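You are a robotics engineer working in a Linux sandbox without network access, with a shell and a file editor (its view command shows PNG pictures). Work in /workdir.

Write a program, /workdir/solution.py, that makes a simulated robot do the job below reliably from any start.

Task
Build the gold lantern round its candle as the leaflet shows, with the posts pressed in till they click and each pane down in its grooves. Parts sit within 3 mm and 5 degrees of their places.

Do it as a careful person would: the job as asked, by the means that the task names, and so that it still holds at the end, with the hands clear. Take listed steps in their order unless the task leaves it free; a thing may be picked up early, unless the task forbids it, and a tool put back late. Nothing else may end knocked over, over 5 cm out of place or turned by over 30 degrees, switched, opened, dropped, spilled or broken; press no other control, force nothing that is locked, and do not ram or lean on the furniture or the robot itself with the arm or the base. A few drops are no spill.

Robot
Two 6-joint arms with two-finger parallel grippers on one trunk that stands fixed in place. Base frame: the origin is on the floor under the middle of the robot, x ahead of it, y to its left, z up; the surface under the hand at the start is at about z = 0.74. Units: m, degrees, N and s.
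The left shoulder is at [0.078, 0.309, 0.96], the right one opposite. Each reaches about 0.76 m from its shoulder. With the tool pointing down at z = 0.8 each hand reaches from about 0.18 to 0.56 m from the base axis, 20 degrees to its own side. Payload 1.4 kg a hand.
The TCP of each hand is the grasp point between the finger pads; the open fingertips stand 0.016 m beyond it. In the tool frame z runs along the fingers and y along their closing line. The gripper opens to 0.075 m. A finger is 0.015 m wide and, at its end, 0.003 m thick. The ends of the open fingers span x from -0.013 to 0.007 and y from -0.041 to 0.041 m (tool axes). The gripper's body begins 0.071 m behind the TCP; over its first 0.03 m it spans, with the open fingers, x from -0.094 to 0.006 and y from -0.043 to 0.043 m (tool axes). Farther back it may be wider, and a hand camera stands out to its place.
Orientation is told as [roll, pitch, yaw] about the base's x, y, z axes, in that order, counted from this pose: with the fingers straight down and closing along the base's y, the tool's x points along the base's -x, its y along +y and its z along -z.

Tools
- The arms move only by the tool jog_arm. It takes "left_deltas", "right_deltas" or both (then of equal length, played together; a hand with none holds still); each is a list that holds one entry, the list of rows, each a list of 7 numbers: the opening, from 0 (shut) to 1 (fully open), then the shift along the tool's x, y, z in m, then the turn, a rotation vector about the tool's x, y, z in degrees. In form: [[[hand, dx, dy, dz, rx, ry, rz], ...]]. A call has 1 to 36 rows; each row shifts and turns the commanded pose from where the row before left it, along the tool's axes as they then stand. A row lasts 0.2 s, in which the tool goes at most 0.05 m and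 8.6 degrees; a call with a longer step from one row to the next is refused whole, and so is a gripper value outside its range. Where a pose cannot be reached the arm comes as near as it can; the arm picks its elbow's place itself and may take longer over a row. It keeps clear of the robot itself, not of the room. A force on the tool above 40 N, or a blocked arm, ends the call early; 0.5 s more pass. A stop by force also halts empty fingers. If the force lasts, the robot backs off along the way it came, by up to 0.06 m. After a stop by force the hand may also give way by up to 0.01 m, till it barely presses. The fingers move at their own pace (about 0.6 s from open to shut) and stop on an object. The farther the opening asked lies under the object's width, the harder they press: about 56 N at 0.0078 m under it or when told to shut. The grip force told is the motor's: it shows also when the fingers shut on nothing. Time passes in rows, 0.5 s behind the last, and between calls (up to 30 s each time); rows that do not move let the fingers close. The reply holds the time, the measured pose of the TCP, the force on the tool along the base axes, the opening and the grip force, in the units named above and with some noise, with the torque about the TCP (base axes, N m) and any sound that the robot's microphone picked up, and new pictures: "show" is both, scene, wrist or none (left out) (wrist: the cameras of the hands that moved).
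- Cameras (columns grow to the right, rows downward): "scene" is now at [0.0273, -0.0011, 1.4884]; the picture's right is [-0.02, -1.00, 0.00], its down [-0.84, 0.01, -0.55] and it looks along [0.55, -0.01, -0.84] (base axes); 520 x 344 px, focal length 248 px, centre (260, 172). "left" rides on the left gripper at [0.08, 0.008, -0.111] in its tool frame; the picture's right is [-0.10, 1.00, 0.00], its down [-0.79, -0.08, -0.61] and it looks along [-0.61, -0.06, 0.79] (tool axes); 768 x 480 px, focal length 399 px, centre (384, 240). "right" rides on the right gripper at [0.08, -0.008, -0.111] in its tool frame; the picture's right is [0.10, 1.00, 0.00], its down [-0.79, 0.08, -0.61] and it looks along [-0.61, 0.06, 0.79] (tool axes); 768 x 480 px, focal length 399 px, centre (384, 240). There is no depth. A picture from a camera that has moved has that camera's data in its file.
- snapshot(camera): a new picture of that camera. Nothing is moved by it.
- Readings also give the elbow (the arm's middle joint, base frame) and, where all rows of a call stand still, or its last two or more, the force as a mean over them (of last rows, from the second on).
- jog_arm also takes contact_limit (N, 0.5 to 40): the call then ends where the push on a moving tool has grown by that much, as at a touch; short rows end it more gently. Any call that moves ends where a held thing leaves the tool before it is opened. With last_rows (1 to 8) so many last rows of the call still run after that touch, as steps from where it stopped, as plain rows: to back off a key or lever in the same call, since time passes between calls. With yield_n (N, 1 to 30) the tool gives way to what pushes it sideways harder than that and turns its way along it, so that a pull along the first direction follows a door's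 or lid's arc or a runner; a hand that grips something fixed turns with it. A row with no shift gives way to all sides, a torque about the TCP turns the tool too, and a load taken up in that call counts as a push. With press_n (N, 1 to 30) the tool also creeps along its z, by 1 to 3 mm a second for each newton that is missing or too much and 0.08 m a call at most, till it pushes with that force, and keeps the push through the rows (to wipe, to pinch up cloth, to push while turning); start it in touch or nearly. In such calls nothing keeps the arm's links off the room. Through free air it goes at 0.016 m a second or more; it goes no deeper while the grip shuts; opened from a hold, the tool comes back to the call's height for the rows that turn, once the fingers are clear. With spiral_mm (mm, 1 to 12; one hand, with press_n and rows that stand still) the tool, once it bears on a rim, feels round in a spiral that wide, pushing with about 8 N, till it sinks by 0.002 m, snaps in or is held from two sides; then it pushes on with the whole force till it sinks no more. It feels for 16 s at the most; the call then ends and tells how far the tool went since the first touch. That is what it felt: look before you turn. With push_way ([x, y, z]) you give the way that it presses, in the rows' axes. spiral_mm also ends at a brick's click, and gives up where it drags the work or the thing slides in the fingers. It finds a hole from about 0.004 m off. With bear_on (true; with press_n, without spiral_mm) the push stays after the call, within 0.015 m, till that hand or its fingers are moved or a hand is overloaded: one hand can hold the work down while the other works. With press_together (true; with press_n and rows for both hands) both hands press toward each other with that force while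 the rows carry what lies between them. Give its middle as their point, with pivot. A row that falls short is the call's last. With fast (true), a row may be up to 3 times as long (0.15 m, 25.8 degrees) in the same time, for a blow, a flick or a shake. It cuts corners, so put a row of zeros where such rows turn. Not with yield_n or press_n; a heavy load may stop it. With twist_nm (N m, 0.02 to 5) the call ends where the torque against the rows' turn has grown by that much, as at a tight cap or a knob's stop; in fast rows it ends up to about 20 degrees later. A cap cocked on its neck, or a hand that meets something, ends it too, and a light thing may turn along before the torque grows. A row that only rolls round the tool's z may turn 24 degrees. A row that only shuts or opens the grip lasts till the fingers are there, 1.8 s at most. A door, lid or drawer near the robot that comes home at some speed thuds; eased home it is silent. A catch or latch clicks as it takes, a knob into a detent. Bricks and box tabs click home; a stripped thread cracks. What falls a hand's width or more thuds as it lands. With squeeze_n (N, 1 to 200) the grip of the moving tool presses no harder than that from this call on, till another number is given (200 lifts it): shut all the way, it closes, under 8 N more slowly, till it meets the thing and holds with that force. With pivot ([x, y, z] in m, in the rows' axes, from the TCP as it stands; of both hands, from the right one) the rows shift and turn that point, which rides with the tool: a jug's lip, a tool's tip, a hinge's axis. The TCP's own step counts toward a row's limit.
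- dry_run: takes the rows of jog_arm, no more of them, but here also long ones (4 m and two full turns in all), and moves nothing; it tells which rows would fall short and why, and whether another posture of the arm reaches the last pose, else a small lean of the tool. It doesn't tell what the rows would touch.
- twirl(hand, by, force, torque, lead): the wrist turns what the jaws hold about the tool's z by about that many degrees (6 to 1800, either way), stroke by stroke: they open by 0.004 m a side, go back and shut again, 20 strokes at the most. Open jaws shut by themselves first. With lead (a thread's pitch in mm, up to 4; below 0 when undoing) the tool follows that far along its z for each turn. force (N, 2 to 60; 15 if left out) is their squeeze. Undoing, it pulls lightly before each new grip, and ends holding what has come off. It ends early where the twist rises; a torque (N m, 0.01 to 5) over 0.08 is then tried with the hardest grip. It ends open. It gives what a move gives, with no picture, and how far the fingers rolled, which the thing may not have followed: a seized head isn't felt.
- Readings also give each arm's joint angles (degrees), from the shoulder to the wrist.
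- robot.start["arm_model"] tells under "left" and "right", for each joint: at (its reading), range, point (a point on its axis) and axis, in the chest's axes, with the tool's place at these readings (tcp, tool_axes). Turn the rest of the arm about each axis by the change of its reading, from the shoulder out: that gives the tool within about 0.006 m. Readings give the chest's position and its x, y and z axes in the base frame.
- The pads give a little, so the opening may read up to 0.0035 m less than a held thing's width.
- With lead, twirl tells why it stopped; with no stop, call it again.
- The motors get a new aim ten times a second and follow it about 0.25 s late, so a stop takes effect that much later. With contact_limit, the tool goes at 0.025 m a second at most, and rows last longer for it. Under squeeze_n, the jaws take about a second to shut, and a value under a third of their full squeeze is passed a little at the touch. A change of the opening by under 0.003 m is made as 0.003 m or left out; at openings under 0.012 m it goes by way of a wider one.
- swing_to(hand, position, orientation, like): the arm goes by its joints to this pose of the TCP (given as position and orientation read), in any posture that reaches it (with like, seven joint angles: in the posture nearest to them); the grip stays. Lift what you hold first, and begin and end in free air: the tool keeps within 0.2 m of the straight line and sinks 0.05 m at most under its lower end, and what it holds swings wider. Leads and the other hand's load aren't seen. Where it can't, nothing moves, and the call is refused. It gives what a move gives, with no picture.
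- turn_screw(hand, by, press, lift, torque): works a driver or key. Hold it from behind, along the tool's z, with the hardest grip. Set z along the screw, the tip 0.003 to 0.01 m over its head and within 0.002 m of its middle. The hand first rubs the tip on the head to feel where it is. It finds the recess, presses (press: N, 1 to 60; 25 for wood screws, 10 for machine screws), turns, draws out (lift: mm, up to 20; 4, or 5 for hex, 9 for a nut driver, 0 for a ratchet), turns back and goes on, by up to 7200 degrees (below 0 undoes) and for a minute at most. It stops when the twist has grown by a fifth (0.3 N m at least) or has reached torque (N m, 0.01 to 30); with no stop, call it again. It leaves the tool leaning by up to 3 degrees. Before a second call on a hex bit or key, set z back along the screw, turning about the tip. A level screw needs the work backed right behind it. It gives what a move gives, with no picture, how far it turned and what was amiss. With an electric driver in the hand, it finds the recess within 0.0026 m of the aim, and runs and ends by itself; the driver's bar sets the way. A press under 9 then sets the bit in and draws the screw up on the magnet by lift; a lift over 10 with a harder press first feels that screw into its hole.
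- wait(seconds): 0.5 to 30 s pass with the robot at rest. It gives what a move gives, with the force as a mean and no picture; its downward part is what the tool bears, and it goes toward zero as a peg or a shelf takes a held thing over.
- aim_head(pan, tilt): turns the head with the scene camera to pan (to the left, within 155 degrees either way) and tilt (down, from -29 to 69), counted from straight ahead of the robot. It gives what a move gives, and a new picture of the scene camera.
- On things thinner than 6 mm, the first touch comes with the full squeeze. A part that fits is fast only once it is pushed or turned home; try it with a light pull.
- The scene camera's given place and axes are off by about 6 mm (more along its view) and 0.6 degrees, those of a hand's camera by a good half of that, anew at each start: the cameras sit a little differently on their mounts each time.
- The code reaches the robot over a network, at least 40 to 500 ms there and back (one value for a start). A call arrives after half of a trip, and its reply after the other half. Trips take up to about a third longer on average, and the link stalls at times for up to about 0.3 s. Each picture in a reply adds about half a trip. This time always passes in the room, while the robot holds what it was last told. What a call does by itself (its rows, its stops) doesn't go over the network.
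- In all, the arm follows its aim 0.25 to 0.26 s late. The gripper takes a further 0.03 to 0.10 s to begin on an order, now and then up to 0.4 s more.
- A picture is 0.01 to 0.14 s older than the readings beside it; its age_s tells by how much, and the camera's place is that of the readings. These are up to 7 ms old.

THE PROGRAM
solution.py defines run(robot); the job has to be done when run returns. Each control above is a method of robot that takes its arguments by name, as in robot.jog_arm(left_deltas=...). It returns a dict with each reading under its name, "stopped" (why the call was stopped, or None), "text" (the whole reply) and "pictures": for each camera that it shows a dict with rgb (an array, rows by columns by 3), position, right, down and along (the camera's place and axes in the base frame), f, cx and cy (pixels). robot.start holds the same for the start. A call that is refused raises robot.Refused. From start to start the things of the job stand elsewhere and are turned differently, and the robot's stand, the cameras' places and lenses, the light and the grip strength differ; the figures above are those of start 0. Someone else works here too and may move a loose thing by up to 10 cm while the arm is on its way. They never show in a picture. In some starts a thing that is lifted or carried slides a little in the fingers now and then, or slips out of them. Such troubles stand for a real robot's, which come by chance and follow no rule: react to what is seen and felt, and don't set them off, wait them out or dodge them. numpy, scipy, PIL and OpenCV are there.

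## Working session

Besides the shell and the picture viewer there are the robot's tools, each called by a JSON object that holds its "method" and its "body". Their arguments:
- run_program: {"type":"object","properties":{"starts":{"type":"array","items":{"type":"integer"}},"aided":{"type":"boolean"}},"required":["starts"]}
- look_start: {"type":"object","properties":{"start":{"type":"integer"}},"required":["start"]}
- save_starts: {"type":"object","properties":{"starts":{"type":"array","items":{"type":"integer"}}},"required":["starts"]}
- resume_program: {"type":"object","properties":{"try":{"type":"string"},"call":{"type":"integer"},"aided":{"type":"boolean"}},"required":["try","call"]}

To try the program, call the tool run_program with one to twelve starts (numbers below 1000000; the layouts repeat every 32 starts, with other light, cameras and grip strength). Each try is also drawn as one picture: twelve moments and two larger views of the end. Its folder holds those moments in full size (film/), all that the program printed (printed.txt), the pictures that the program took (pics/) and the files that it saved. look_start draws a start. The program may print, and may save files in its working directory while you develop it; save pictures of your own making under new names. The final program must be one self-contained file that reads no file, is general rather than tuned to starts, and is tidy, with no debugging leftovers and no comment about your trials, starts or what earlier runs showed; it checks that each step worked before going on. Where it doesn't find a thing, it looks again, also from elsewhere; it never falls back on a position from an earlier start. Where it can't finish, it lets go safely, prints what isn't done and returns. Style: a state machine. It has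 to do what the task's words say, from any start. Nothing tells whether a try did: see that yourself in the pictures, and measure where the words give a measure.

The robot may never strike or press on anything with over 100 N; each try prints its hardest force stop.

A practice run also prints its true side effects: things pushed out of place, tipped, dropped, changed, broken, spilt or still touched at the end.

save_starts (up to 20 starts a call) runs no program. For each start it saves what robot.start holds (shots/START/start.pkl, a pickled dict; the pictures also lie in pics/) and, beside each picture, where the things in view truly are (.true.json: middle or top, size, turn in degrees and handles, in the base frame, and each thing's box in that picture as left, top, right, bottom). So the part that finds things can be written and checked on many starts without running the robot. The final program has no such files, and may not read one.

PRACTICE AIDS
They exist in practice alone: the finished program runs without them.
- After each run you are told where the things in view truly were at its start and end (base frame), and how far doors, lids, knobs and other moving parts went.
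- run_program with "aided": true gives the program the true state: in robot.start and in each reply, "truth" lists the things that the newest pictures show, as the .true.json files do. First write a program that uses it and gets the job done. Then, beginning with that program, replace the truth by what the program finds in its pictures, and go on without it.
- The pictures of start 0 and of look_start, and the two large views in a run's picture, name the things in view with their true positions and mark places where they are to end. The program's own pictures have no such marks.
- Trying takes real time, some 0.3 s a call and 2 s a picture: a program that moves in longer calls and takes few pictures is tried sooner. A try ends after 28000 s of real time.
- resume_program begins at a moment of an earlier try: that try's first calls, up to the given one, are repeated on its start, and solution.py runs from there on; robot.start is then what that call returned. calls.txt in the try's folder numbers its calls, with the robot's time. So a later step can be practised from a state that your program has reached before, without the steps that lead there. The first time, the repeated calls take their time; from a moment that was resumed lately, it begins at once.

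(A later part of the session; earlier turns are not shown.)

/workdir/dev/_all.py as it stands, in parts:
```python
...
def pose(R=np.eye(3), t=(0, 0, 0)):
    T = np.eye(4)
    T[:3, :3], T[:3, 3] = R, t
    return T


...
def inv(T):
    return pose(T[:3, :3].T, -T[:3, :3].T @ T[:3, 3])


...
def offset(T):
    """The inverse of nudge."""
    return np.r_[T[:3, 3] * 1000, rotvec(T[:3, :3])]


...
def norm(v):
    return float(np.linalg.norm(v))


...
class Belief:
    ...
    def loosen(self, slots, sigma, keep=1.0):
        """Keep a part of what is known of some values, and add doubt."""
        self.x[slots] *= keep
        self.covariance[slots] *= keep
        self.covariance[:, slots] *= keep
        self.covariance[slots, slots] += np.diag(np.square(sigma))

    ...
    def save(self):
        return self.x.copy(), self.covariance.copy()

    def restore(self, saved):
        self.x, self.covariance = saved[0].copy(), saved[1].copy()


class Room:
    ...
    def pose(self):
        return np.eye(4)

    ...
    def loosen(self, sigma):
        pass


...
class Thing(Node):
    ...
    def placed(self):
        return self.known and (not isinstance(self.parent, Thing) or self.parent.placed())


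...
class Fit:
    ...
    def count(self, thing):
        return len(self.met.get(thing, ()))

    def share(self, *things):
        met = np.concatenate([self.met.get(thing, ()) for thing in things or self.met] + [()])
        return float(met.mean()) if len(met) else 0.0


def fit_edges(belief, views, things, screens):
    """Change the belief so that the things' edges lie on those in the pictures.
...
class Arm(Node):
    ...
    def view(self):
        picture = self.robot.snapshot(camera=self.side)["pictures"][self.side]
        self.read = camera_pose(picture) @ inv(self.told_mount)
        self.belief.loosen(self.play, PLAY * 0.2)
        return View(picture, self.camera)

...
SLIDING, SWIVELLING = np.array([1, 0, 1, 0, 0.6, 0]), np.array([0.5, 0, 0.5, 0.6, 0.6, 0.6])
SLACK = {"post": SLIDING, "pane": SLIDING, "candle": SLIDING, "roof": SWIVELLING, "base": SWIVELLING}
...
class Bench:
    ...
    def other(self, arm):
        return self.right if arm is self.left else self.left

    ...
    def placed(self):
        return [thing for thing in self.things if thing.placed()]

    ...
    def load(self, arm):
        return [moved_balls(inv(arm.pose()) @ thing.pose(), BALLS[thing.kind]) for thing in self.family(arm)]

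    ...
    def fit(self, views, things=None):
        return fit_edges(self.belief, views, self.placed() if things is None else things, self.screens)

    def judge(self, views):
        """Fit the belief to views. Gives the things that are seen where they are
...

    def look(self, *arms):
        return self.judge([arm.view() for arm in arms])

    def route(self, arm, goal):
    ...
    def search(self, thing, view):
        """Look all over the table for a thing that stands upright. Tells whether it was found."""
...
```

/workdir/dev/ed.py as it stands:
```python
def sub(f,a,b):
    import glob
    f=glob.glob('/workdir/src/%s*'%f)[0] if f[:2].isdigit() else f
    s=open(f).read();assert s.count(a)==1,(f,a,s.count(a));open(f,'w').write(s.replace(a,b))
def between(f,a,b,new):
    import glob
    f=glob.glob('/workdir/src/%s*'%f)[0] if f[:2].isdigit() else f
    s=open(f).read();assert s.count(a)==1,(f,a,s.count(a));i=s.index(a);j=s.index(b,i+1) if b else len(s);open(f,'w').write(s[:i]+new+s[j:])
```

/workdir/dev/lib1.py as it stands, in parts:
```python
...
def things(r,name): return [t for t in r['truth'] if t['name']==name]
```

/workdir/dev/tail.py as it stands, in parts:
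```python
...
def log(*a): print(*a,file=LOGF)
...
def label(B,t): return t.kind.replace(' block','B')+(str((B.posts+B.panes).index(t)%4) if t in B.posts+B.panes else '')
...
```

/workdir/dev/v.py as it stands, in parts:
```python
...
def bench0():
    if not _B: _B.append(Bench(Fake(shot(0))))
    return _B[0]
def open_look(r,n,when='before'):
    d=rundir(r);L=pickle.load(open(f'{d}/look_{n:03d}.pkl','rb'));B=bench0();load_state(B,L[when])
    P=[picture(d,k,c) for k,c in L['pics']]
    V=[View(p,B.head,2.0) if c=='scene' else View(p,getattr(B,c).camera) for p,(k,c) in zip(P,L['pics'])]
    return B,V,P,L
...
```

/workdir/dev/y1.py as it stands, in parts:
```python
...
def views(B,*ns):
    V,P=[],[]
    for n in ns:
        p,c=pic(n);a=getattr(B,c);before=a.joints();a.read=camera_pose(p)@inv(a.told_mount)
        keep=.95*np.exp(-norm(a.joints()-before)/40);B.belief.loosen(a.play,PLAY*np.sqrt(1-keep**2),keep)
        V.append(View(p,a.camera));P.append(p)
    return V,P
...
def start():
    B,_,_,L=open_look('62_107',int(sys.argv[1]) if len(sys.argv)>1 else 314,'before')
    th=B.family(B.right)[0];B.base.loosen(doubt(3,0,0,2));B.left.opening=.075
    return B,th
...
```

View /workdir/view/a.png

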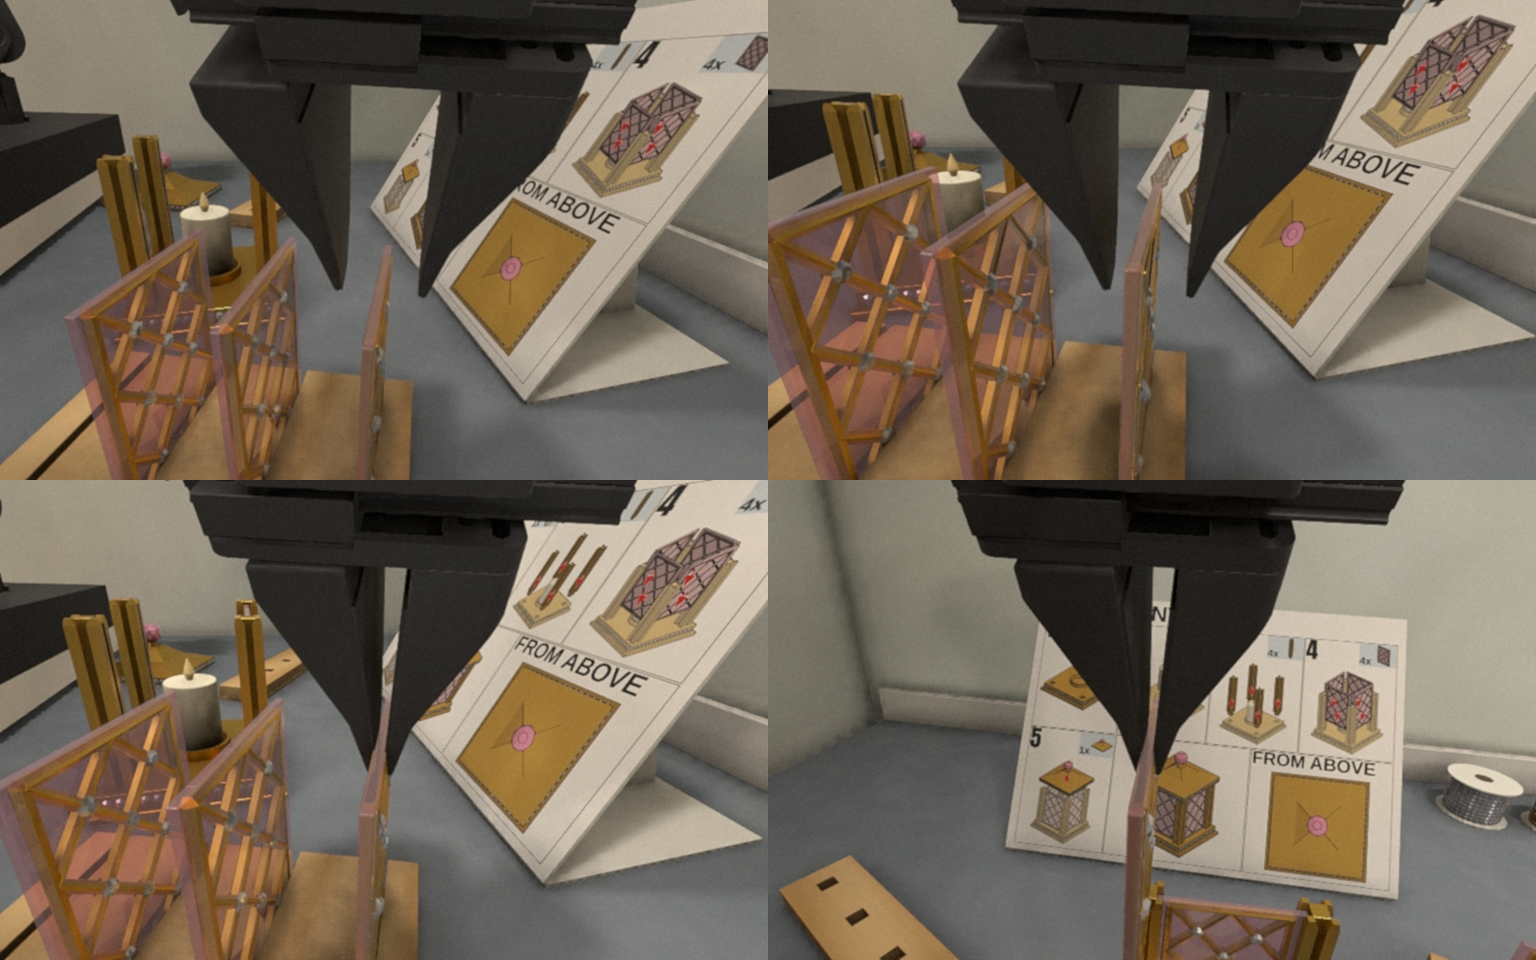

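```bash
cd /workdir/dev; cat > y4.py <<'EOF'
from v import *
import re,collections
B=bench0();S=collections.defaultdict(list)
for d in sorted(glob.glob(W+'runs/05[379]_*')):
    for l in open(d+'/log.txt'):
        if ' LOOK ' not in l: continue
        n=int(l.split()[0]);L=pickle.load(open(f'{d}/look_{n:03d}.pkl','rb'))
        for k,(p,*_) in enumerate(L['after']['n'][:13]):
            if p in(13,14):
                lab=label(B,B.things[k]);m=re.search(' '+lab+r':(\d+)/([\d.]+)',l)
                cams=[c for _,c in L['pics']]
                x=L['after']['b'][0][B.things[k].slots]
                if m and ('left','right')[p-13] in cams: S[B.things[k].kind,len(cams)].append((float(m[2]),int(m[1]),d[-11:],n,x))
for k,v in sorted(S.items()):
    a=np.array([u[:2] for u in v]);x=np.array([u[4] for u in v])
    print(k,len(v),'share pct',np.percentile(a[:,0],[0,1,5,25,50,75]),'count',np.percentile(a[:,1],[0,5,50,95]),'slide',np.percentile(np.hypot(x[:,0],x[:,2]),[50,95,99,100]),'swivel',np.percentile(abs(x[:,4]),[50,95,99,100]))
    if k[0]=='pane': print('   ',[u[:4] for u in sorted(v,key=lambda u:u[0])[:8]])
pickle.dump(dict(S),open('y4.pkl','wb'))
EOF
python y4.py; cat > y5.py <<'EOF'
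from y1 import *
B,th=start();H0=th.local.copy()
for ns in ((348,),(352,),(356,357)):
    V,P=views(B,*ns);saved=B.belief.save();down=-(th.pose()@th.pivot)[2,:3]*[1,0,1]
    for k in (0,5,10,15,20,25,30):
        B.belief.restore(saved);B.belief.x[th.slots][:3]+=down*k;th.loosen(SLIDING*2);f=B.fit(V)
        print(ns,k,f.count(th),round(f.share(th),2),offset(inv(H0)@inv(B.right.pose())@th.pose())[[0,2,4]])
    B.belief.restore(saved);B.fit(V,[t for t in B.placed() if t is not th])
EOF
python y5.py 313
```

```text
('base', 1) 73 share pct [0.85 0.86 0.88 0.91 0.92 0.93] count [171.  174.6 193.  220.4] slide [0.64 1.77 4.68 4.7 ] swivel [0.1  0.36 0.62 0.85]
('candle', 1) 138 share pct [0.68 0.68 0.71 0.8  0.86 0.92] count [25.   37.   61.   65.15] slide [1.63 2.93 3.29 3.33] swivel [0.8  1.59 1.62 1.66]
('pane', 1) 274 share pct [0.56 0.61 0.7  0.79 0.86 0.9 ] count [62.   68.   76.   83.35] slide [ 1.12  3.62  6.7  11.11] swivel [0.3  1.04 2.04 3.76]
    [(0.56, 77, '059_start94', 495), (0.6, 63, '059_start93', 430), (0.6, 73, '059_start94', 498), (0.61, 67, '059_start94', 449), (0.62, 82, '057_start82', 258), (0.66, 93, '057_start82', 379), (0.68, 72, '053_start72', 390), (0.68, 72, '057_start82', 523)]
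('pane', 2) 546 share pct [0.57 0.64 0.7  0.74 0.77 0.81] count [ 59.   86.  309.5 348. ] slide [ 1.25  6.48 14.39 15.27] swivel [0.13 0.74 1.98 2.29]
    [(0.57, 348, '057_start82', 408), (0.59, 349, '057_start82', 390), (0.61, 298, '053_start72', 359), (0.62, 96, '057_start82', 555), (0.63, 175, '053_start72', 369), (0.63, 87, '059_start97', 415), (0.65, 80, '059_start91', 441), (0.66, 85, '057_start78', 393)]
('post', 1) 297 share pct [0.62 0.69 0.82 0.9  0.93 0.94] count [ 49.  90. 105. 112.] slide [0.65 2.11 3.18 4.47] swivel [0.17 0.7  1.56 2.23]
('post', 2) 288 share pct [0.57 0.69 0.75 0.82 0.87 0.91] count [137.   157.35 185.   206.  ] slide [0.75 2.63 4.62 7.07] swivel [0.19 0.88 2.   4.19]
('roof', 1) 71 share pct [0.55 0.57 0.62 0.81 0.9  0.97] count [50.  53.5 63.  80.5] slide [0.53 1.03 2.92 2.98] swivel [0.11 0.33 2.56 6.83]
('roof', 2) 104 share pct [0.7  0.71 0.72 0.81 0.87 0.9 ] count [127.   140.15 160.   181.  ] slide [0.51 2.42 2.98 2.98] swivel [0.1  0.76 6.85 6.89]
(348,) 0 69 0.68 [-0.4   2.59  0.59]
(348,) 5 68 0.71 [ 0.44 -4.36 -0.01]
(348,) 10 55 0.67 [ 0.53 -9.    0.14]
(348,) 15 53 0.89 [  0.8  -17.8   -0.56]
(348,) 20 55 0.87 [  0.45 -19.73   0.37]
(348,) 25 52 0.88 [  0.95 -23.07  -0.02]
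(348,) 30 51 0.76 [  0.83 -28.79   0.  ]
(352,) 0 66 0.61 [-0.01  1.87  0.5 ]
(352,) 5 67 0.63 [ 0.04 -4.9   0.24]
(352,) 10 65 0.57 [-0.49 -9.23  0.67]
(352,) 15 64 0.77 [  0.09 -18.25  -0.14]
(352,) 20 64 0.8 [  0.78 -21.31  -0.71]
(352,) 25 62 0.74 [  0.37 -23.4    0.33]
(352,) 30 60 0.67 [  0.78 -27.98   0.37]
(356, 357) 0 300 0.53 [-1.44  2.61 -0.42]
(356, 357) 5 332 0.64 [ -1.02 -15.93  -0.65]
(356, 357) 10 329 0.67 [ -0.9  -18.56  -0.65]
(356, 357) 15 334 0.81 [ -0.77 -20.42  -0.67]
(356, 357) 20 331 0.81 [ -0.71 -20.53  -0.65]
(356, 357) 25 331 0.8 [ -0.64 -20.67  -0.63]
(356, 357) 30 328 0.63 [ -0.66 -22.98  -0.63]
```

```bash
cd /workdir/dev; cat > e1.py <<'EOF'
from ed import *
sub('48','''    def look(self, *arms):
        return self.judge([arm.view() for arm in arms])
''','''    def follow_slide(self, thing, views):
        """If a held thing shows poorly, try whether it has slid or swivelled far in the fingers."""
        def trial(length, angle):
            self.belief.x[thing.slots] += [*down * length, 0, angle, 0]
            thing.loosen(SLIDING * 4 * bool(length or angle))
            fit = fit_edges(self.belief, views, [thing], lambda: screens)
            found, count = self.belief.x[thing.slots], fit.count(thing)
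            self.belief.restore(saved)
            return (fit.share() * count + 8) / (count + 20), found

        saved, down = self.belief.save(), -(thing.pose() @ thing.pivot)[2, :3] * SLIDING[:3]
        screens = self.screens() + [(other.shape, other.pose(), 0.0) for other in self.placed() if other is not thing]
        unmoved = trial(0, 0)[0]
        if unmoved < 0.72:
            merit, found = max(itertools.starmap(trial, itertools.product(range(-8, 25, 8), range(-24, 25, 12))),
                               key=lambda result: result[0])
            if merit > max(unmoved + 0.08, 0.6):
                self.belief.x[thing.slots] = found
                thing.loosen(SLIDING * 2)

    def look(self, *arms):
        views = [arm.view() for arm in arms]
        for thing in self.things:
            if thing.parent in arms and SLACK[thing.kind] is SLIDING:
                self.follow_slide(thing, views)
        return self.judge(views)
''')
EOF
python e1.py; cat > y6.py <<'EOF'
from v import *
S=pickle.load(open('y4.pkl','rb'));part=int(sys.argv[1]);N=0;T=0;trig=0
_fe=_all.fit_edges;cnt=[0]
def fe(*a): cnt[0]+=1;return _fe(*a)
_all.fit_edges=fe
for k,v in sorted(S.items()):
    if k[0] not in('pane','post','candle'): continue
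    for share,count,d,n,x in v[part::2]:
        B,V,P,L=open_look(d[:3]+'_'+d[9:],n,'before')
        th=[t for t in B.things if t.parent in B.arms and t.kind==k[0]][0]
        x0=B.belief.x[th.slots].copy();t=time.process_time();cnt[0]=0;B.follow_slide(th,V);T+=time.process_time()-t;N+=1;trig+=cnt[0]>1
        x1=B.belief.x[th.slots].copy()
        if (x0!=x1).any():
            f=B.fit(V);print(k,d,n,'was',share,count,x[[0,2,4]],'now %.2f'%f.share(th),f.count(th),B.belief.x[th.slots][[0,2,4]],flush=True)
print(N,trig,T)
EOF
export OMP_NUM_THREADS=1 OPENBLAS_NUM_THREADS=1; (timeout 560 python y6.py 0 > /tmp/y6a.txt 2>&1 &) ; sleep 3; timeout 560 python y6.py 1 > /tmp/y6b.txt 2>&1; sleep 5; cat /tmp/y6a.txt /tmp/y6b.txt
```

```text
Traceback (most recent call last):
  File "/workdir/dev/y6.py", line 3, in <module>
    _fe=_all.fit_edges;cnt=[0]
        ^^^^
NameError: name '_all' is not defined. Did you mean: 'all'?
Traceback (most recent call last):
  File "/workdir/dev/y6.py", line 3, in <module>
    _fe=_all.fit_edges;cnt=[0]
        ^^^^
NameError: name '_all' is not defined. Did you mean: 'all'?
```

```bash
cd /workdir/dev; sed -i '1a import _all' y6.py; export OMP_NUM_THREADS=1 OPENBLAS_NUM_THREADS=1; (timeout 560 python y6.py 0 > /tmp/y6a.txt 2>&1 &) ; sleep 3; timeout 560 python y6.py 1 > /tmp/y6b.txt 2>&1; sleep 10; cat /tmp/y6a.txt /tmp/y6b.txt
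```

```text
('candle', 1) 059_start91 50 was 0.77 61 [ 1.93 -1.21 -0.73] now 0.97 61 [ 1.35  2.16 -1.39]
('pane', 1) 057_start80 298 was 0.71 76 [ 0.3  -1.24  0.05] now 0.79 63 [-2.84 -9.4  11.87]
('pane', 1) 057_start82 258 was 0.62 82 [-0.52 -0.9   0.34] now 0.82 62 [ 6.31 11.24  1.43]
('pane', 1) 059_start94 495 was 0.56 77 [-0.17 -0.99 -0.43] now 0.74 80 [ 3.13 -7.82 -1.54]
('pane', 1) 059_start97 432 was 0.7 84 [ 0.66 -0.23  0.13] now 0.83 65 [ 6.89 10.53 -0.52]
('pane', 1) 059_start99 314 was 0.76 76 [ 0.72 -0.16 -0.02] now 0.91 75 [ 3.36 -4.64  0.09]
('pane', 2) 053_start72 359 was 0.61 298 [-0.56  1.86 -1.18] now 0.79 298 [ 1.05  7.27 -1.49]
('pane', 2) 057_start76 381 was 0.77 291 [-1.33  0.68 -0.11] now 0.76 293 [-1.34  0.63 -0.13]
('post', 2) 057_start83 278 was 0.7 172 [-0.17  0.38  0.07] now 0.81 178 [0.72 2.77 0.17]
('post', 2) 057_start87 137 was 0.72 186 [-4.24  5.66  4.16] now 0.86 189 [-2.5   9.55  4.31]
772 116 273.4679538659999
('candle', 1) 053_start64 66 was 0.68 38 [-1.61  1.25  1.04] now 0.82 40 [-0.02 -0.43  2.02]
('candle', 1) 053_start67 53 was 0.68 41 [-2.08  1.69  1.26] now 0.85 39 [-0.12 -0.12  2.21]
('candle', 1) 057_start77 58 was 0.73 37 [-2.09  2.19  1.43] now 0.90 39 [-0.67  0.74  2.33]
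('candle', 1) 057_start82 53 was 0.72 39 [-1.36  1.04  1.66] now 0.86 37 [ 0.68 -1.06  2.55]
('candle', 1) 059_start94 49 was 0.69 61 [-1.9   2.19  1.52] now 0.81 64 [ 1.22 -4.06 -1.06]
('candle', 1) 059_start94 56 was 0.68 40 [-1.74  2.09  1.59] now 0.82 39 [-0.28  0.57  2.32]
('pane', 1) 057_start82 379 was 0.66 93 [ 0.91  0.31 -0.02] now 0.77 96 [-0.14 -5.92  1.3 ]
('pane', 1) 059_start91 412 was 0.76 74 [-0.6   1.51 -0.21] now 0.85 79 [1.08 2.26 2.03]
('pane', 1) 059_start93 430 was 0.6 63 [ 3.8   7.15 -0.89] now 0.81 63 [ 6.   14.16  0.75]
('pane', 2) 053_start72 369 was 0.63 175 [-0.31  1.79 -1.19] now 0.81 166 [ 1.01  7.04 -1.4 ]
('pane', 2) 057_start78 344 was 0.72 191 [-1.22  0.33 -0.42] now 0.71 189 [-1.38  0.19 -0.35]
('pane', 2) 057_start82 390 was 0.59 349 [0.33 1.73 0.18] now 0.74 349 [ 1.37  7.91 -0.54]
('post', 1) 057_start87 125 was 0.7 105 [-1.41  0.88 -0.33] now 0.93 107 [-1.67  8.6   4.13]
('post', 2) 053_start68 191 was 0.64 188 [-0.99 -0.37 -0.05] now 0.74 181 [ 0.53  1.65 -0.03]
771 171 325.55532828900107
```

```bash
cd /workdir/dev; cat > y7.py <<'EOF'
import pickle,numpy as np
np.set_printoptions(precision=1,suppress=True)
S=pickle.load(open('y4.pkl','rb'))
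for d,n in [('057_start80',298),('057_start82',258),('059_start94',495),('059_start97',432),('059_start99',314),('057_start82',379),('059_start91',412),('059_start93',430)]:
    L=sorted([(u[3],k[1],u[0],u[4][[0,2,4]]) for k,v in S.items() if k[0]=='pane' for u in v if u[2]==d and n-6<=u[3]<n+22],key=lambda u:u[0])
    print(d,n,*['%d c%d %.2f %s |'%u for u in L[:5]])
EOF
python y7.py
```

```text
057_start80 298 298 c1 0.71 [ 0.3 -1.2  0.1] | 301 c1 0.80 [ 2.1  0.1 -0.1] | 306 c2 0.80 [ 2.9 -0.1 -0.3] | 309 c2 0.79 [ 2.9 -0.1 -0.3] |
057_start82 258 258 c1 0.62 [-0.5 -0.9  0.3] |
059_start94 495 495 c1 0.56 [-0.2 -1.  -0.4] | 498 c1 0.60 [-0.5 -1.  -0.9] | 503 c2 0.71 [ 6.1 -2.1  0.3] | 506 c2 0.71 [ 6.  -2.1  0.3] |
059_start97 432 432 c1 0.70 [ 0.7 -0.2  0.1] | 435 c1 0.78 [5.6 9.3 0.7] | 440 c2 0.74 [ 5.9 13.2 -1.8] | 443 c2 0.69 [ 5.9 13.1 -1.8] |
059_start99 314 314 c1 0.76 [ 0.7 -0.2 -0. ] | 317 c1 0.80 [-0.6  1.  -0.8] | 322 c2 0.74 [0.7 0.4 0.1] | 325 c2 0.75 [0.8 0.2 0.1] |
057_start82 379 379 c1 0.66 [ 0.9  0.3 -0. ] | 382 c1 0.76 [ 1.4 -1.2 -0.4] | 387 c2 0.76 [0.4 1.7 0.3] | 390 c2 0.59 [0.3 1.7 0.2] |
059_start91 412 409 c1 0.81 [ 0.9 -0.8 -0.1] | 412 c1 0.76 [-0.6  1.5 -0.2] | 417 c2 0.75 [ 2.3  3.3 -0.4] | 420 c2 0.74 [ 2.3  3.4 -0.3] | 431 c2 0.71 [ 2.2  3.4 -0.4] |
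059_start93 430 427 c1 0.82 [ 0.4 -0.6  0.4] | 430 c1 0.60 [ 3.8  7.1 -0.9] | 435 c2 0.75 [ 5.7 13.8  0.1] | 438 c2 0.76 [ 5.7 13.8  0.1] | 450 c2 0.76 [ 5.6 13.8  0.1] |
```

```bash
cd /workdir/dev; cat > y8.py <<'EOF'
import glob,re,numpy as np,collections
S=collections.defaultdict(list);T=[]
for d in sorted(glob.glob('/workdir/runs/05[379]_*')):
    st=None;run=[]
    for l in open(d+'/log.txt'):
        if 'STATE' in l: st=l.split()[-1]
        if ' lead [' in l:
            v=np.array(l[l.rindex('[')+1:l.rindex(']')].split(),float);S[st].append((np.linalg.norm(v),d[-11:],n));last=np.linalg.norm(v)
        m=re.match(r'\s*(\d+) t\d',l)
        if m: n=int(m[1])
        m=re.match(r'\s+settle (\d+) calls',l)
        if m and int(m[1]): T.append((last,int(m[1]),d[-11:],n,st))
for k,v in S.items(): print(k,len(v),np.percentile([u[0] for u in v],[50,90,99,100]).round(1),[(round(a,1),b,c) for a,b,c in sorted(v)[-3:]])
print(np.bincount([t[1] for t in T]),np.percentile([t[0] for t in T],[50,90,99,100]),[(round(t[0],1),)+t[1:] for t in sorted(T)[-6:]])
EOF
python y8.py; grep -n "lift(\|\.settle(\|\.steer(" ../src/57_*.py ../src/58_*.py
```

```text
site_base 463 [ 2.4  4.1  8.3 72.5] [(np.float64(34.7), '057_start76', 46), (np.float64(56.6), '057_start76', 47), (np.float64(72.5), '057_start76', 48)]
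set_candle 427 [ 2.   3.7  6.9 13.8] [(np.float64(10.4), '053_start71', 82), (np.float64(12.1), '053_start71', 83), (np.float64(13.8), '053_start71', 84)]
set_post 2438 [ 1.9  3.5  6.1 13.7] [(np.float64(11.2), '059_start92', 93), (np.float64(11.6), '059_start92', 117), (np.float64(13.7), '057_start77', 92)]
recover 29 [2.  3.2 4.4 4.8] [(np.float64(3.3), '057_start83', 167), (np.float64(3.3), '057_start83', 166), (np.float64(4.8), '053_start64', 265)]
set_pane 3682 [ 2.4  7.6 35.3 52.5] [(np.float64(47.6), '057_start80', 454), (np.float64(49.0), '057_start82', 406), (np.float64(52.5), '057_start80', 455)]
set_roof 461 [ 1.9  4.4 16.8 18.3] [(np.float64(17.4), '057_start82', 644), (np.float64(17.5), '057_start82', 645), (np.float64(18.3), '057_start82', 650)]
[   0 1059  326   88   29   21    5    5   24] [ 1.71005848  3.68485243 24.60718501 52.52542337] [(np.float64(38.4), 8, '053_start73', 463, 'set_pane'), (np.float64(38.7), 8, '059_start98', 277, 'set_pane'), (np.float64(42.3), 8, '059_start94', 555, 'set_pane'), (np.float64(43.6), 8, '053_start66', 486, 'set_pane'), (np.float64(44.4), 7, '059_start98', 448, 'set_pane'), (np.float64(52.5), 8, '057_start80', 455, 'set_pane')]
../src/57_flat.py:137:    arm.settle(face_of(thing) @ hold @ shift(z=-0.004), 0.002)
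../src/57_flat.py:142:            arm.steer(shift(z=arm.point()[2] - goal[2, 3]) @ goal, thrust=-6 * Z)
../src/57_flat.py:146:    arm.steer(arm.pose() @ shift(z=-handling.back), 0.012)
../src/57_flat.py:158:    arm.settle(shift(z=0.002) @ start, 0.002)
../src/57_flat.py:165:    arm.steer(stop @ tools[-1])
../src/57_flat.py:168:    lift(bench, arm, pane, hold)
```

```bash
cd /workdir; f(){ awk -v a=$2 -v b=$3 '{if($1+0>0)n=$1+0} n>=a&&n<=b' runs/$1/log.txt | cut -c1-135; echo; }; f 057_start80 445 457; f 057_start82 392 408; f 059_start94 546 557
```

```text
 445 t539.4 r 2 rows sum [0. 0. 0.] at [ 372.6 -320.5  845.4] F [-1.0, 0.3, 0.8] op 0.0032   
 446 t540.5 r 2 rows sum [ 0.7 -8.7  0.7] at [ 375.1 -321.9  845.3] F [-1.5, -0.2, 1.9] op 0.0032   
       miss [-5.72  2.19 -0.11] [ 0.15  1.26 -0.15] lead [ 2.34 -0.02 -1.34]
 447 t541.6 r 2 rows sum [ -0.4 -12.1   0.1] at [ 377.6 -323.3  845.1] F [-2.8, 0.5, 0.7] op 0.0032   
       miss [-11.41   4.39  -0.33] [ 0.93  2.64 -0.18] lead [ 8.25 -2.26 -0.9 ]
 448 t542.8 r 2 rows sum [-0.6 -6.3 -0.4] at [ 378.  -323.7  845.4] F [-1.8, 1.1, 5.0] op 0.0032   
       miss [-11.     4.01  -0.02] [ 0.97  2.72 -0.14] lead [13.96 -4.31 -0.43]
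 449 t543.9 r 2 rows sum [-0.6 -6.1 -0.3] at [ 378.1 -323.8  845.4] F [-1.0, 0.8, 6.4] op 0.0032   
       miss [-10.91   3.92  -0.01] [ 0.88  2.55 -0.21] lead [19.6  -6.29  0.13]
 450 t545.0 r 2 rows sum [-0.6 -6.  -0.2] at [ 378.5 -324.1  845.3] F [-2.6, 0.8, 5.5] op 0.0032   
       miss [-10.51   3.63  -0.1 ] [ 0.84  2.46 -0.24] lead [25.03 -8.1   0.86]
 451 t546.1 r 2 rows sum [-0.7 -5.7 -0.2] at [ 378.8 -324.3  845.1] F [-3.5, 2.0, 6.6] op 0.0032   
       miss [-10.21   3.45  -0.3 ] [ 0.84  2.46 -0.24] lead [30.31 -9.8   1.83]
 452 t547.2 r 2 rows sum [-0.8 -5.6 -0.3] at [ 379.2 -324.4  845.1] F [-4.7, 2.0, 5.4] op 0.0032   
       miss [-9.82  3.36 -0.29] [ 0.84  2.46 -0.24] lead [ 35.35 -11.43   2.93]
 453 t548.4 r 2 rows sum [-0.7 -5.4 -0.3] at [ 379.4 -324.5  845.2] F [-3.9, 1.4, 7.4] op 0.0032   
       miss [-9.62  3.26 -0.18] [ 0.75  2.29 -0.3 ] lead [ 40.25 -12.97   3.98]
 454 t549.5 r 2 rows sum [-0.7 -5.2 -0.2] at [ 379.7 -324.5  845.2] F [-5.5, 3.3, 7.2] op 0.0032   
       miss [-9.33  3.27 -0.18] [ 0.71  2.2  -0.33] lead [ 45.01 -14.48   5.11]
 455 t550.6 r 2 rows sum [-0.6 -5.1 -0.1] at [ 379.9 -324.6  845.1] F [-6.9, 3.0, 6.5] op 0.0032   
       miss [-9.13  3.18 -0.27] [ 0.67  2.12 -0.27] lead [ 49.64 -15.96   6.33]
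     settle 8 calls, left [ 0.19  9.67 -0.06 -1.99  0.12  1.01]
 456 t552.5 r 6 rows sum [ 6.3 56.8 -1. ] at [ 377.1 -322.9  845.5] F [-2.2, 0.6, -0.4] op 0.0032   
 457 t553.8 r 2 rows sum [0. 0. 0.] at [ 377.1 -323.3  845.5] F [-0.5, -0.9, -0.5] op 0.026   

 392 t636.9 r 1 rows sum [4.7 0.8 2.5] at [ 336.5 -116.   993.4] F [0.4, 0.4, 3.3] op 0.0032   
       miss [ 8.35 -1.99  3.59] [ 0.23 -0.86 -0.79] lead [-12.67   4.19  -2.62]
 393 t638.1 r 1 rows sum [3.8 0.5 1.2] at [ 335.3 -114.9  993.1] F [0.9, -0.2, 3.9] op 0.0032   
       miss [ 7.65 -1.21  3.22] [ 0.08 -1.14 -0.2 ] lead [-15.52   4.79  -4.02]
 394 t639.4 r 1 rows sum [3.  0.2 1. ] at [ 334.1 -114.8  992.9] F [0.8, -0.9, 3.8] op 0.0032   
       miss [ 6.8  -1.19  2.98] [ 0.05 -1.33 -0.  ] lead [-17.73   5.39  -5.21]
 395 t640.5 r 1 rows sum [2.4 0.3 0.9] at [ 333.2 -114.2  992.8] F [-0.2, -0.9, 2.3] op 0.0032   
       miss [ 5.91 -0.82  2.86] [-0.07 -1.32 -0.42] lead [-19.57   5.61  -6.3 ]
 396 t641.8 r 1 rows sum [ 2.  -0.   0.9] at [ 333.1 -114.1  992.6] F [0.1, -1.0, 3.2] op 0.0032   
       miss [ 5.81 -0.72  2.64] [-0.06 -1.33 -0.32] lead [-21.36   5.83  -7.28]
 397 t643.1 r 1 rows sum [ 1.9 -0.   0.8] at [ 333.1 -114.   992.7] F [1.1, -1.0, 3.0] op 0.0032   
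       miss [ 5.43 -0.7   2.74] [-0.11 -1.11 -0.05] lead [-23.11   6.07  -8.36]
 398 t644.2 r 1 rows sum [1.9 0.  0.9] at [ 332.9 -113.9  992.7] F [1.8, -0.4, 4.1] op 0.0032   
       miss [ 5.07 -0.57  2.74] [-0.09 -1.02 -0.15] lead [-24.78   6.23  -9.43]
 399 t645.4 r 1 rows sum [ 1.8 -0.   0.9] at [ 332.9 -113.7  992.5] F [2.0, -1.9, 4.4] op 0.0032   
       miss [ 5.04 -0.54  2.53] [-0.17 -1.    0.13] lead [-26.45   6.39 -10.39]
     settle 8 calls, left [-4.87 -0.53  2.84 -0.03  1.02  0.13]
 400 t646.7 r 1 rows sum [ 2.1 -0.   3.3] at [ 332.5 -113.7  992.2] F [2.2, -1.4, 8.3] op 0.0032   
       miss [ 5.09 -0.08  4.69] [ 0.08 -1.25  0.17] lead [-27.93   6.54 -12.34]
 401 t648.0 r 1 rows sum [ 1.8 -0.   4.4] at [ 331.6 -113.6  991.8] F [-0.7, -1.4, 7.7] op 0.0032   
       miss [4.03 0.23 6.78] [ 0.18 -1.27  0.18] lead [-28.9    6.59 -15.26]
 402 t649.1 r 1 rows sum [-1.2 -0.1  3.8] at [ 332.7 -113.7  991.7] F [-1.6, -2.8, 9.5] op 0.0032   
       miss [2.65 0.86 7.19] [ 0.3  -1.2  -0.01] lead [-29.28   6.44 -18.62]
 403 t650.3 r 1 rows sum [ 0.1 -0.3  3.6] at [ 333.  -114.2  991.6] F [-0.3, -1.4, 13.8] op 0.0032   
       miss [2.26 0.91 7.41] [ 0.54 -1.04  0.  ] lead [-29.61   6.41 -22.09]
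 404 t651.4 r 1 rows sum [ 1.1 -0.1  5.5] at [ 332.4 -113.5  991.2] F [-0.7, -2.9, 13.7] op 0.0032   
       miss [2.66 1.74 9.16] [ 0.67 -1.37  0.04] lead [-29.99   6.03 -26.2 ]
 405 t652.8 r 2 rows sum [ 2.  -0.3  6.9] at [ 331.6 -114.1  990.5] F [-0.2, -1.8, 18.2] op 0.0032   
       miss [ 2.9   1.85 11.44] [ 1.22 -1.26  0.12] lead [-30.6    5.96 -31.46]
 406 t654.2 r 2 rows sum [2.8 0.1 7.4] at [ 329.9 -112.3  989.4] F [-0.2, -1.5, 22.7] op 0.0032   
       miss [ 2.71  2.48 12.72] [ 0.84 -1.1  -0.  ] lead [-31.45   5.18 -37.27]
     SHIFT pane0 in hand [-1.37  0.02 -2.42  0.02  0.49 -0.  ]
 408 LOOK r l base:183/0.84 roof:75/0.88 postB:120/0.94 paneB:210/1.00 candle:96/0.98 post0:61/0.93 post1:177/0.84 post2:81/0.86 post3:

 546 t672.4 r 4 rows sum [-1.2 20.3 -0.2] at [ 375.7 -340.9  845.5] F [-3.5, -0.6, 1.9] op 0.0032   
       miss [-11.45   0.71  -0.58] [0.21 2.47 0.45] lead [17.67 -1.22 -0.02]
 547 t673.6 r 3 rows sum [-1.  19.  -0.2] at [ 391.2 -343.2  845.7] F [-4.7, 0.2, 0.9] op 0.0032   
       miss [-9.02 -0.05 -0.43] [0.19 2.22 0.27] lead [22.2  -1.36  1.47]
 548 t674.7 r 2 rows sum [ 0.2  4.6 -0.4] at [ 395.3 -342.5  846.2] F [-0.7, 0.0, 1.8] op 0.0032   
       miss [-4.97  0.61  0.03] [0.05 1.59 0.42] lead [24.67 -1.78  2.04]
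 549 t675.5 r 1 rows sum [-0.2  2.5  0. ] at [ 395.2 -343.1  846. ] F [-1.5, 0.5, 3.3] op 0.0032   
       miss [-5.08  0.01 -0.16] [0.15 1.49 0.25] lead [27.24 -1.83  2.39]
 550 t676.3 r 1 rows sum [ 0.1  2.6 -0.2] at [ 395.2 -343.2  846.1] F [-1.9, -0.5, 5.1] op 0.0032   
       miss [-5.09 -0.1  -0.06] [0.13 1.31 0.23] lead [29.78 -1.83  2.68]
 551 t677.1 r 1 rows sum [ 0.2  2.6 -0.1] at [ 395.2 -342.8  845.9] F [-4.0, -0.2, 3.0] op 0.0032   
       miss [-5.1   0.29 -0.26] [0.02 1.23 0.27] lead [32.36 -2.04  3.08]
 552 t677.9 r 1 rows sum [-0.   2.6 -0.1] at [ 395.4 -342.5  845.9] F [-3.7, 0.4, 3.4] op 0.0032   
       miss [-4.91  0.57 -0.25] [0.02 1.14 0.4 ] lead [34.82 -2.42  3.5 ]
 553 t678.7 r 1 rows sum [-0.2  2.5 -0. ] at [ 395.4 -342.8  845.9] F [-4.3, -0.1, 3.8] op 0.0032   
       miss [-4.91  0.27 -0.25] [0.02 1.14 0.31] lead [37.26 -2.64  3.93]
 554 t679.5 r 1 rows sum [-0.   2.5 -0.1] at [ 395.6 -342.8  845.9] F [-4.5, -0.2, 2.6] op 0.0032   
       miss [-4.71  0.26 -0.24] [0.01 1.14 0.31] lead [39.6  -2.86  4.4 ]
 555 t680.3 r 1 rows sum [-0.1  2.4 -0.1] at [ 395.7 -342.9  845.9] F [-4.9, 1.2, 3.2] op 0.0032   
       miss [-4.61  0.16 -0.24] [0.01 1.14 0.31] lead [41.88 -3.04  4.89]
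     settle 8 calls, left [-0.12 -4.61  0.28  0.97 -0.08 -0.68]
 556 t681.9 r 5 rows sum [  0.2 -44.6   1. ] at [ 393.6 -343.5  846.3] F [0.9, 0.3, 0.8] op 0.0032   
 557 t683.3 r 2 rows sum [0. 0. 0.] at [ 393.7 -343.6  846.2] F [0.6, -0.3, -0.7] op 0.0262   
```

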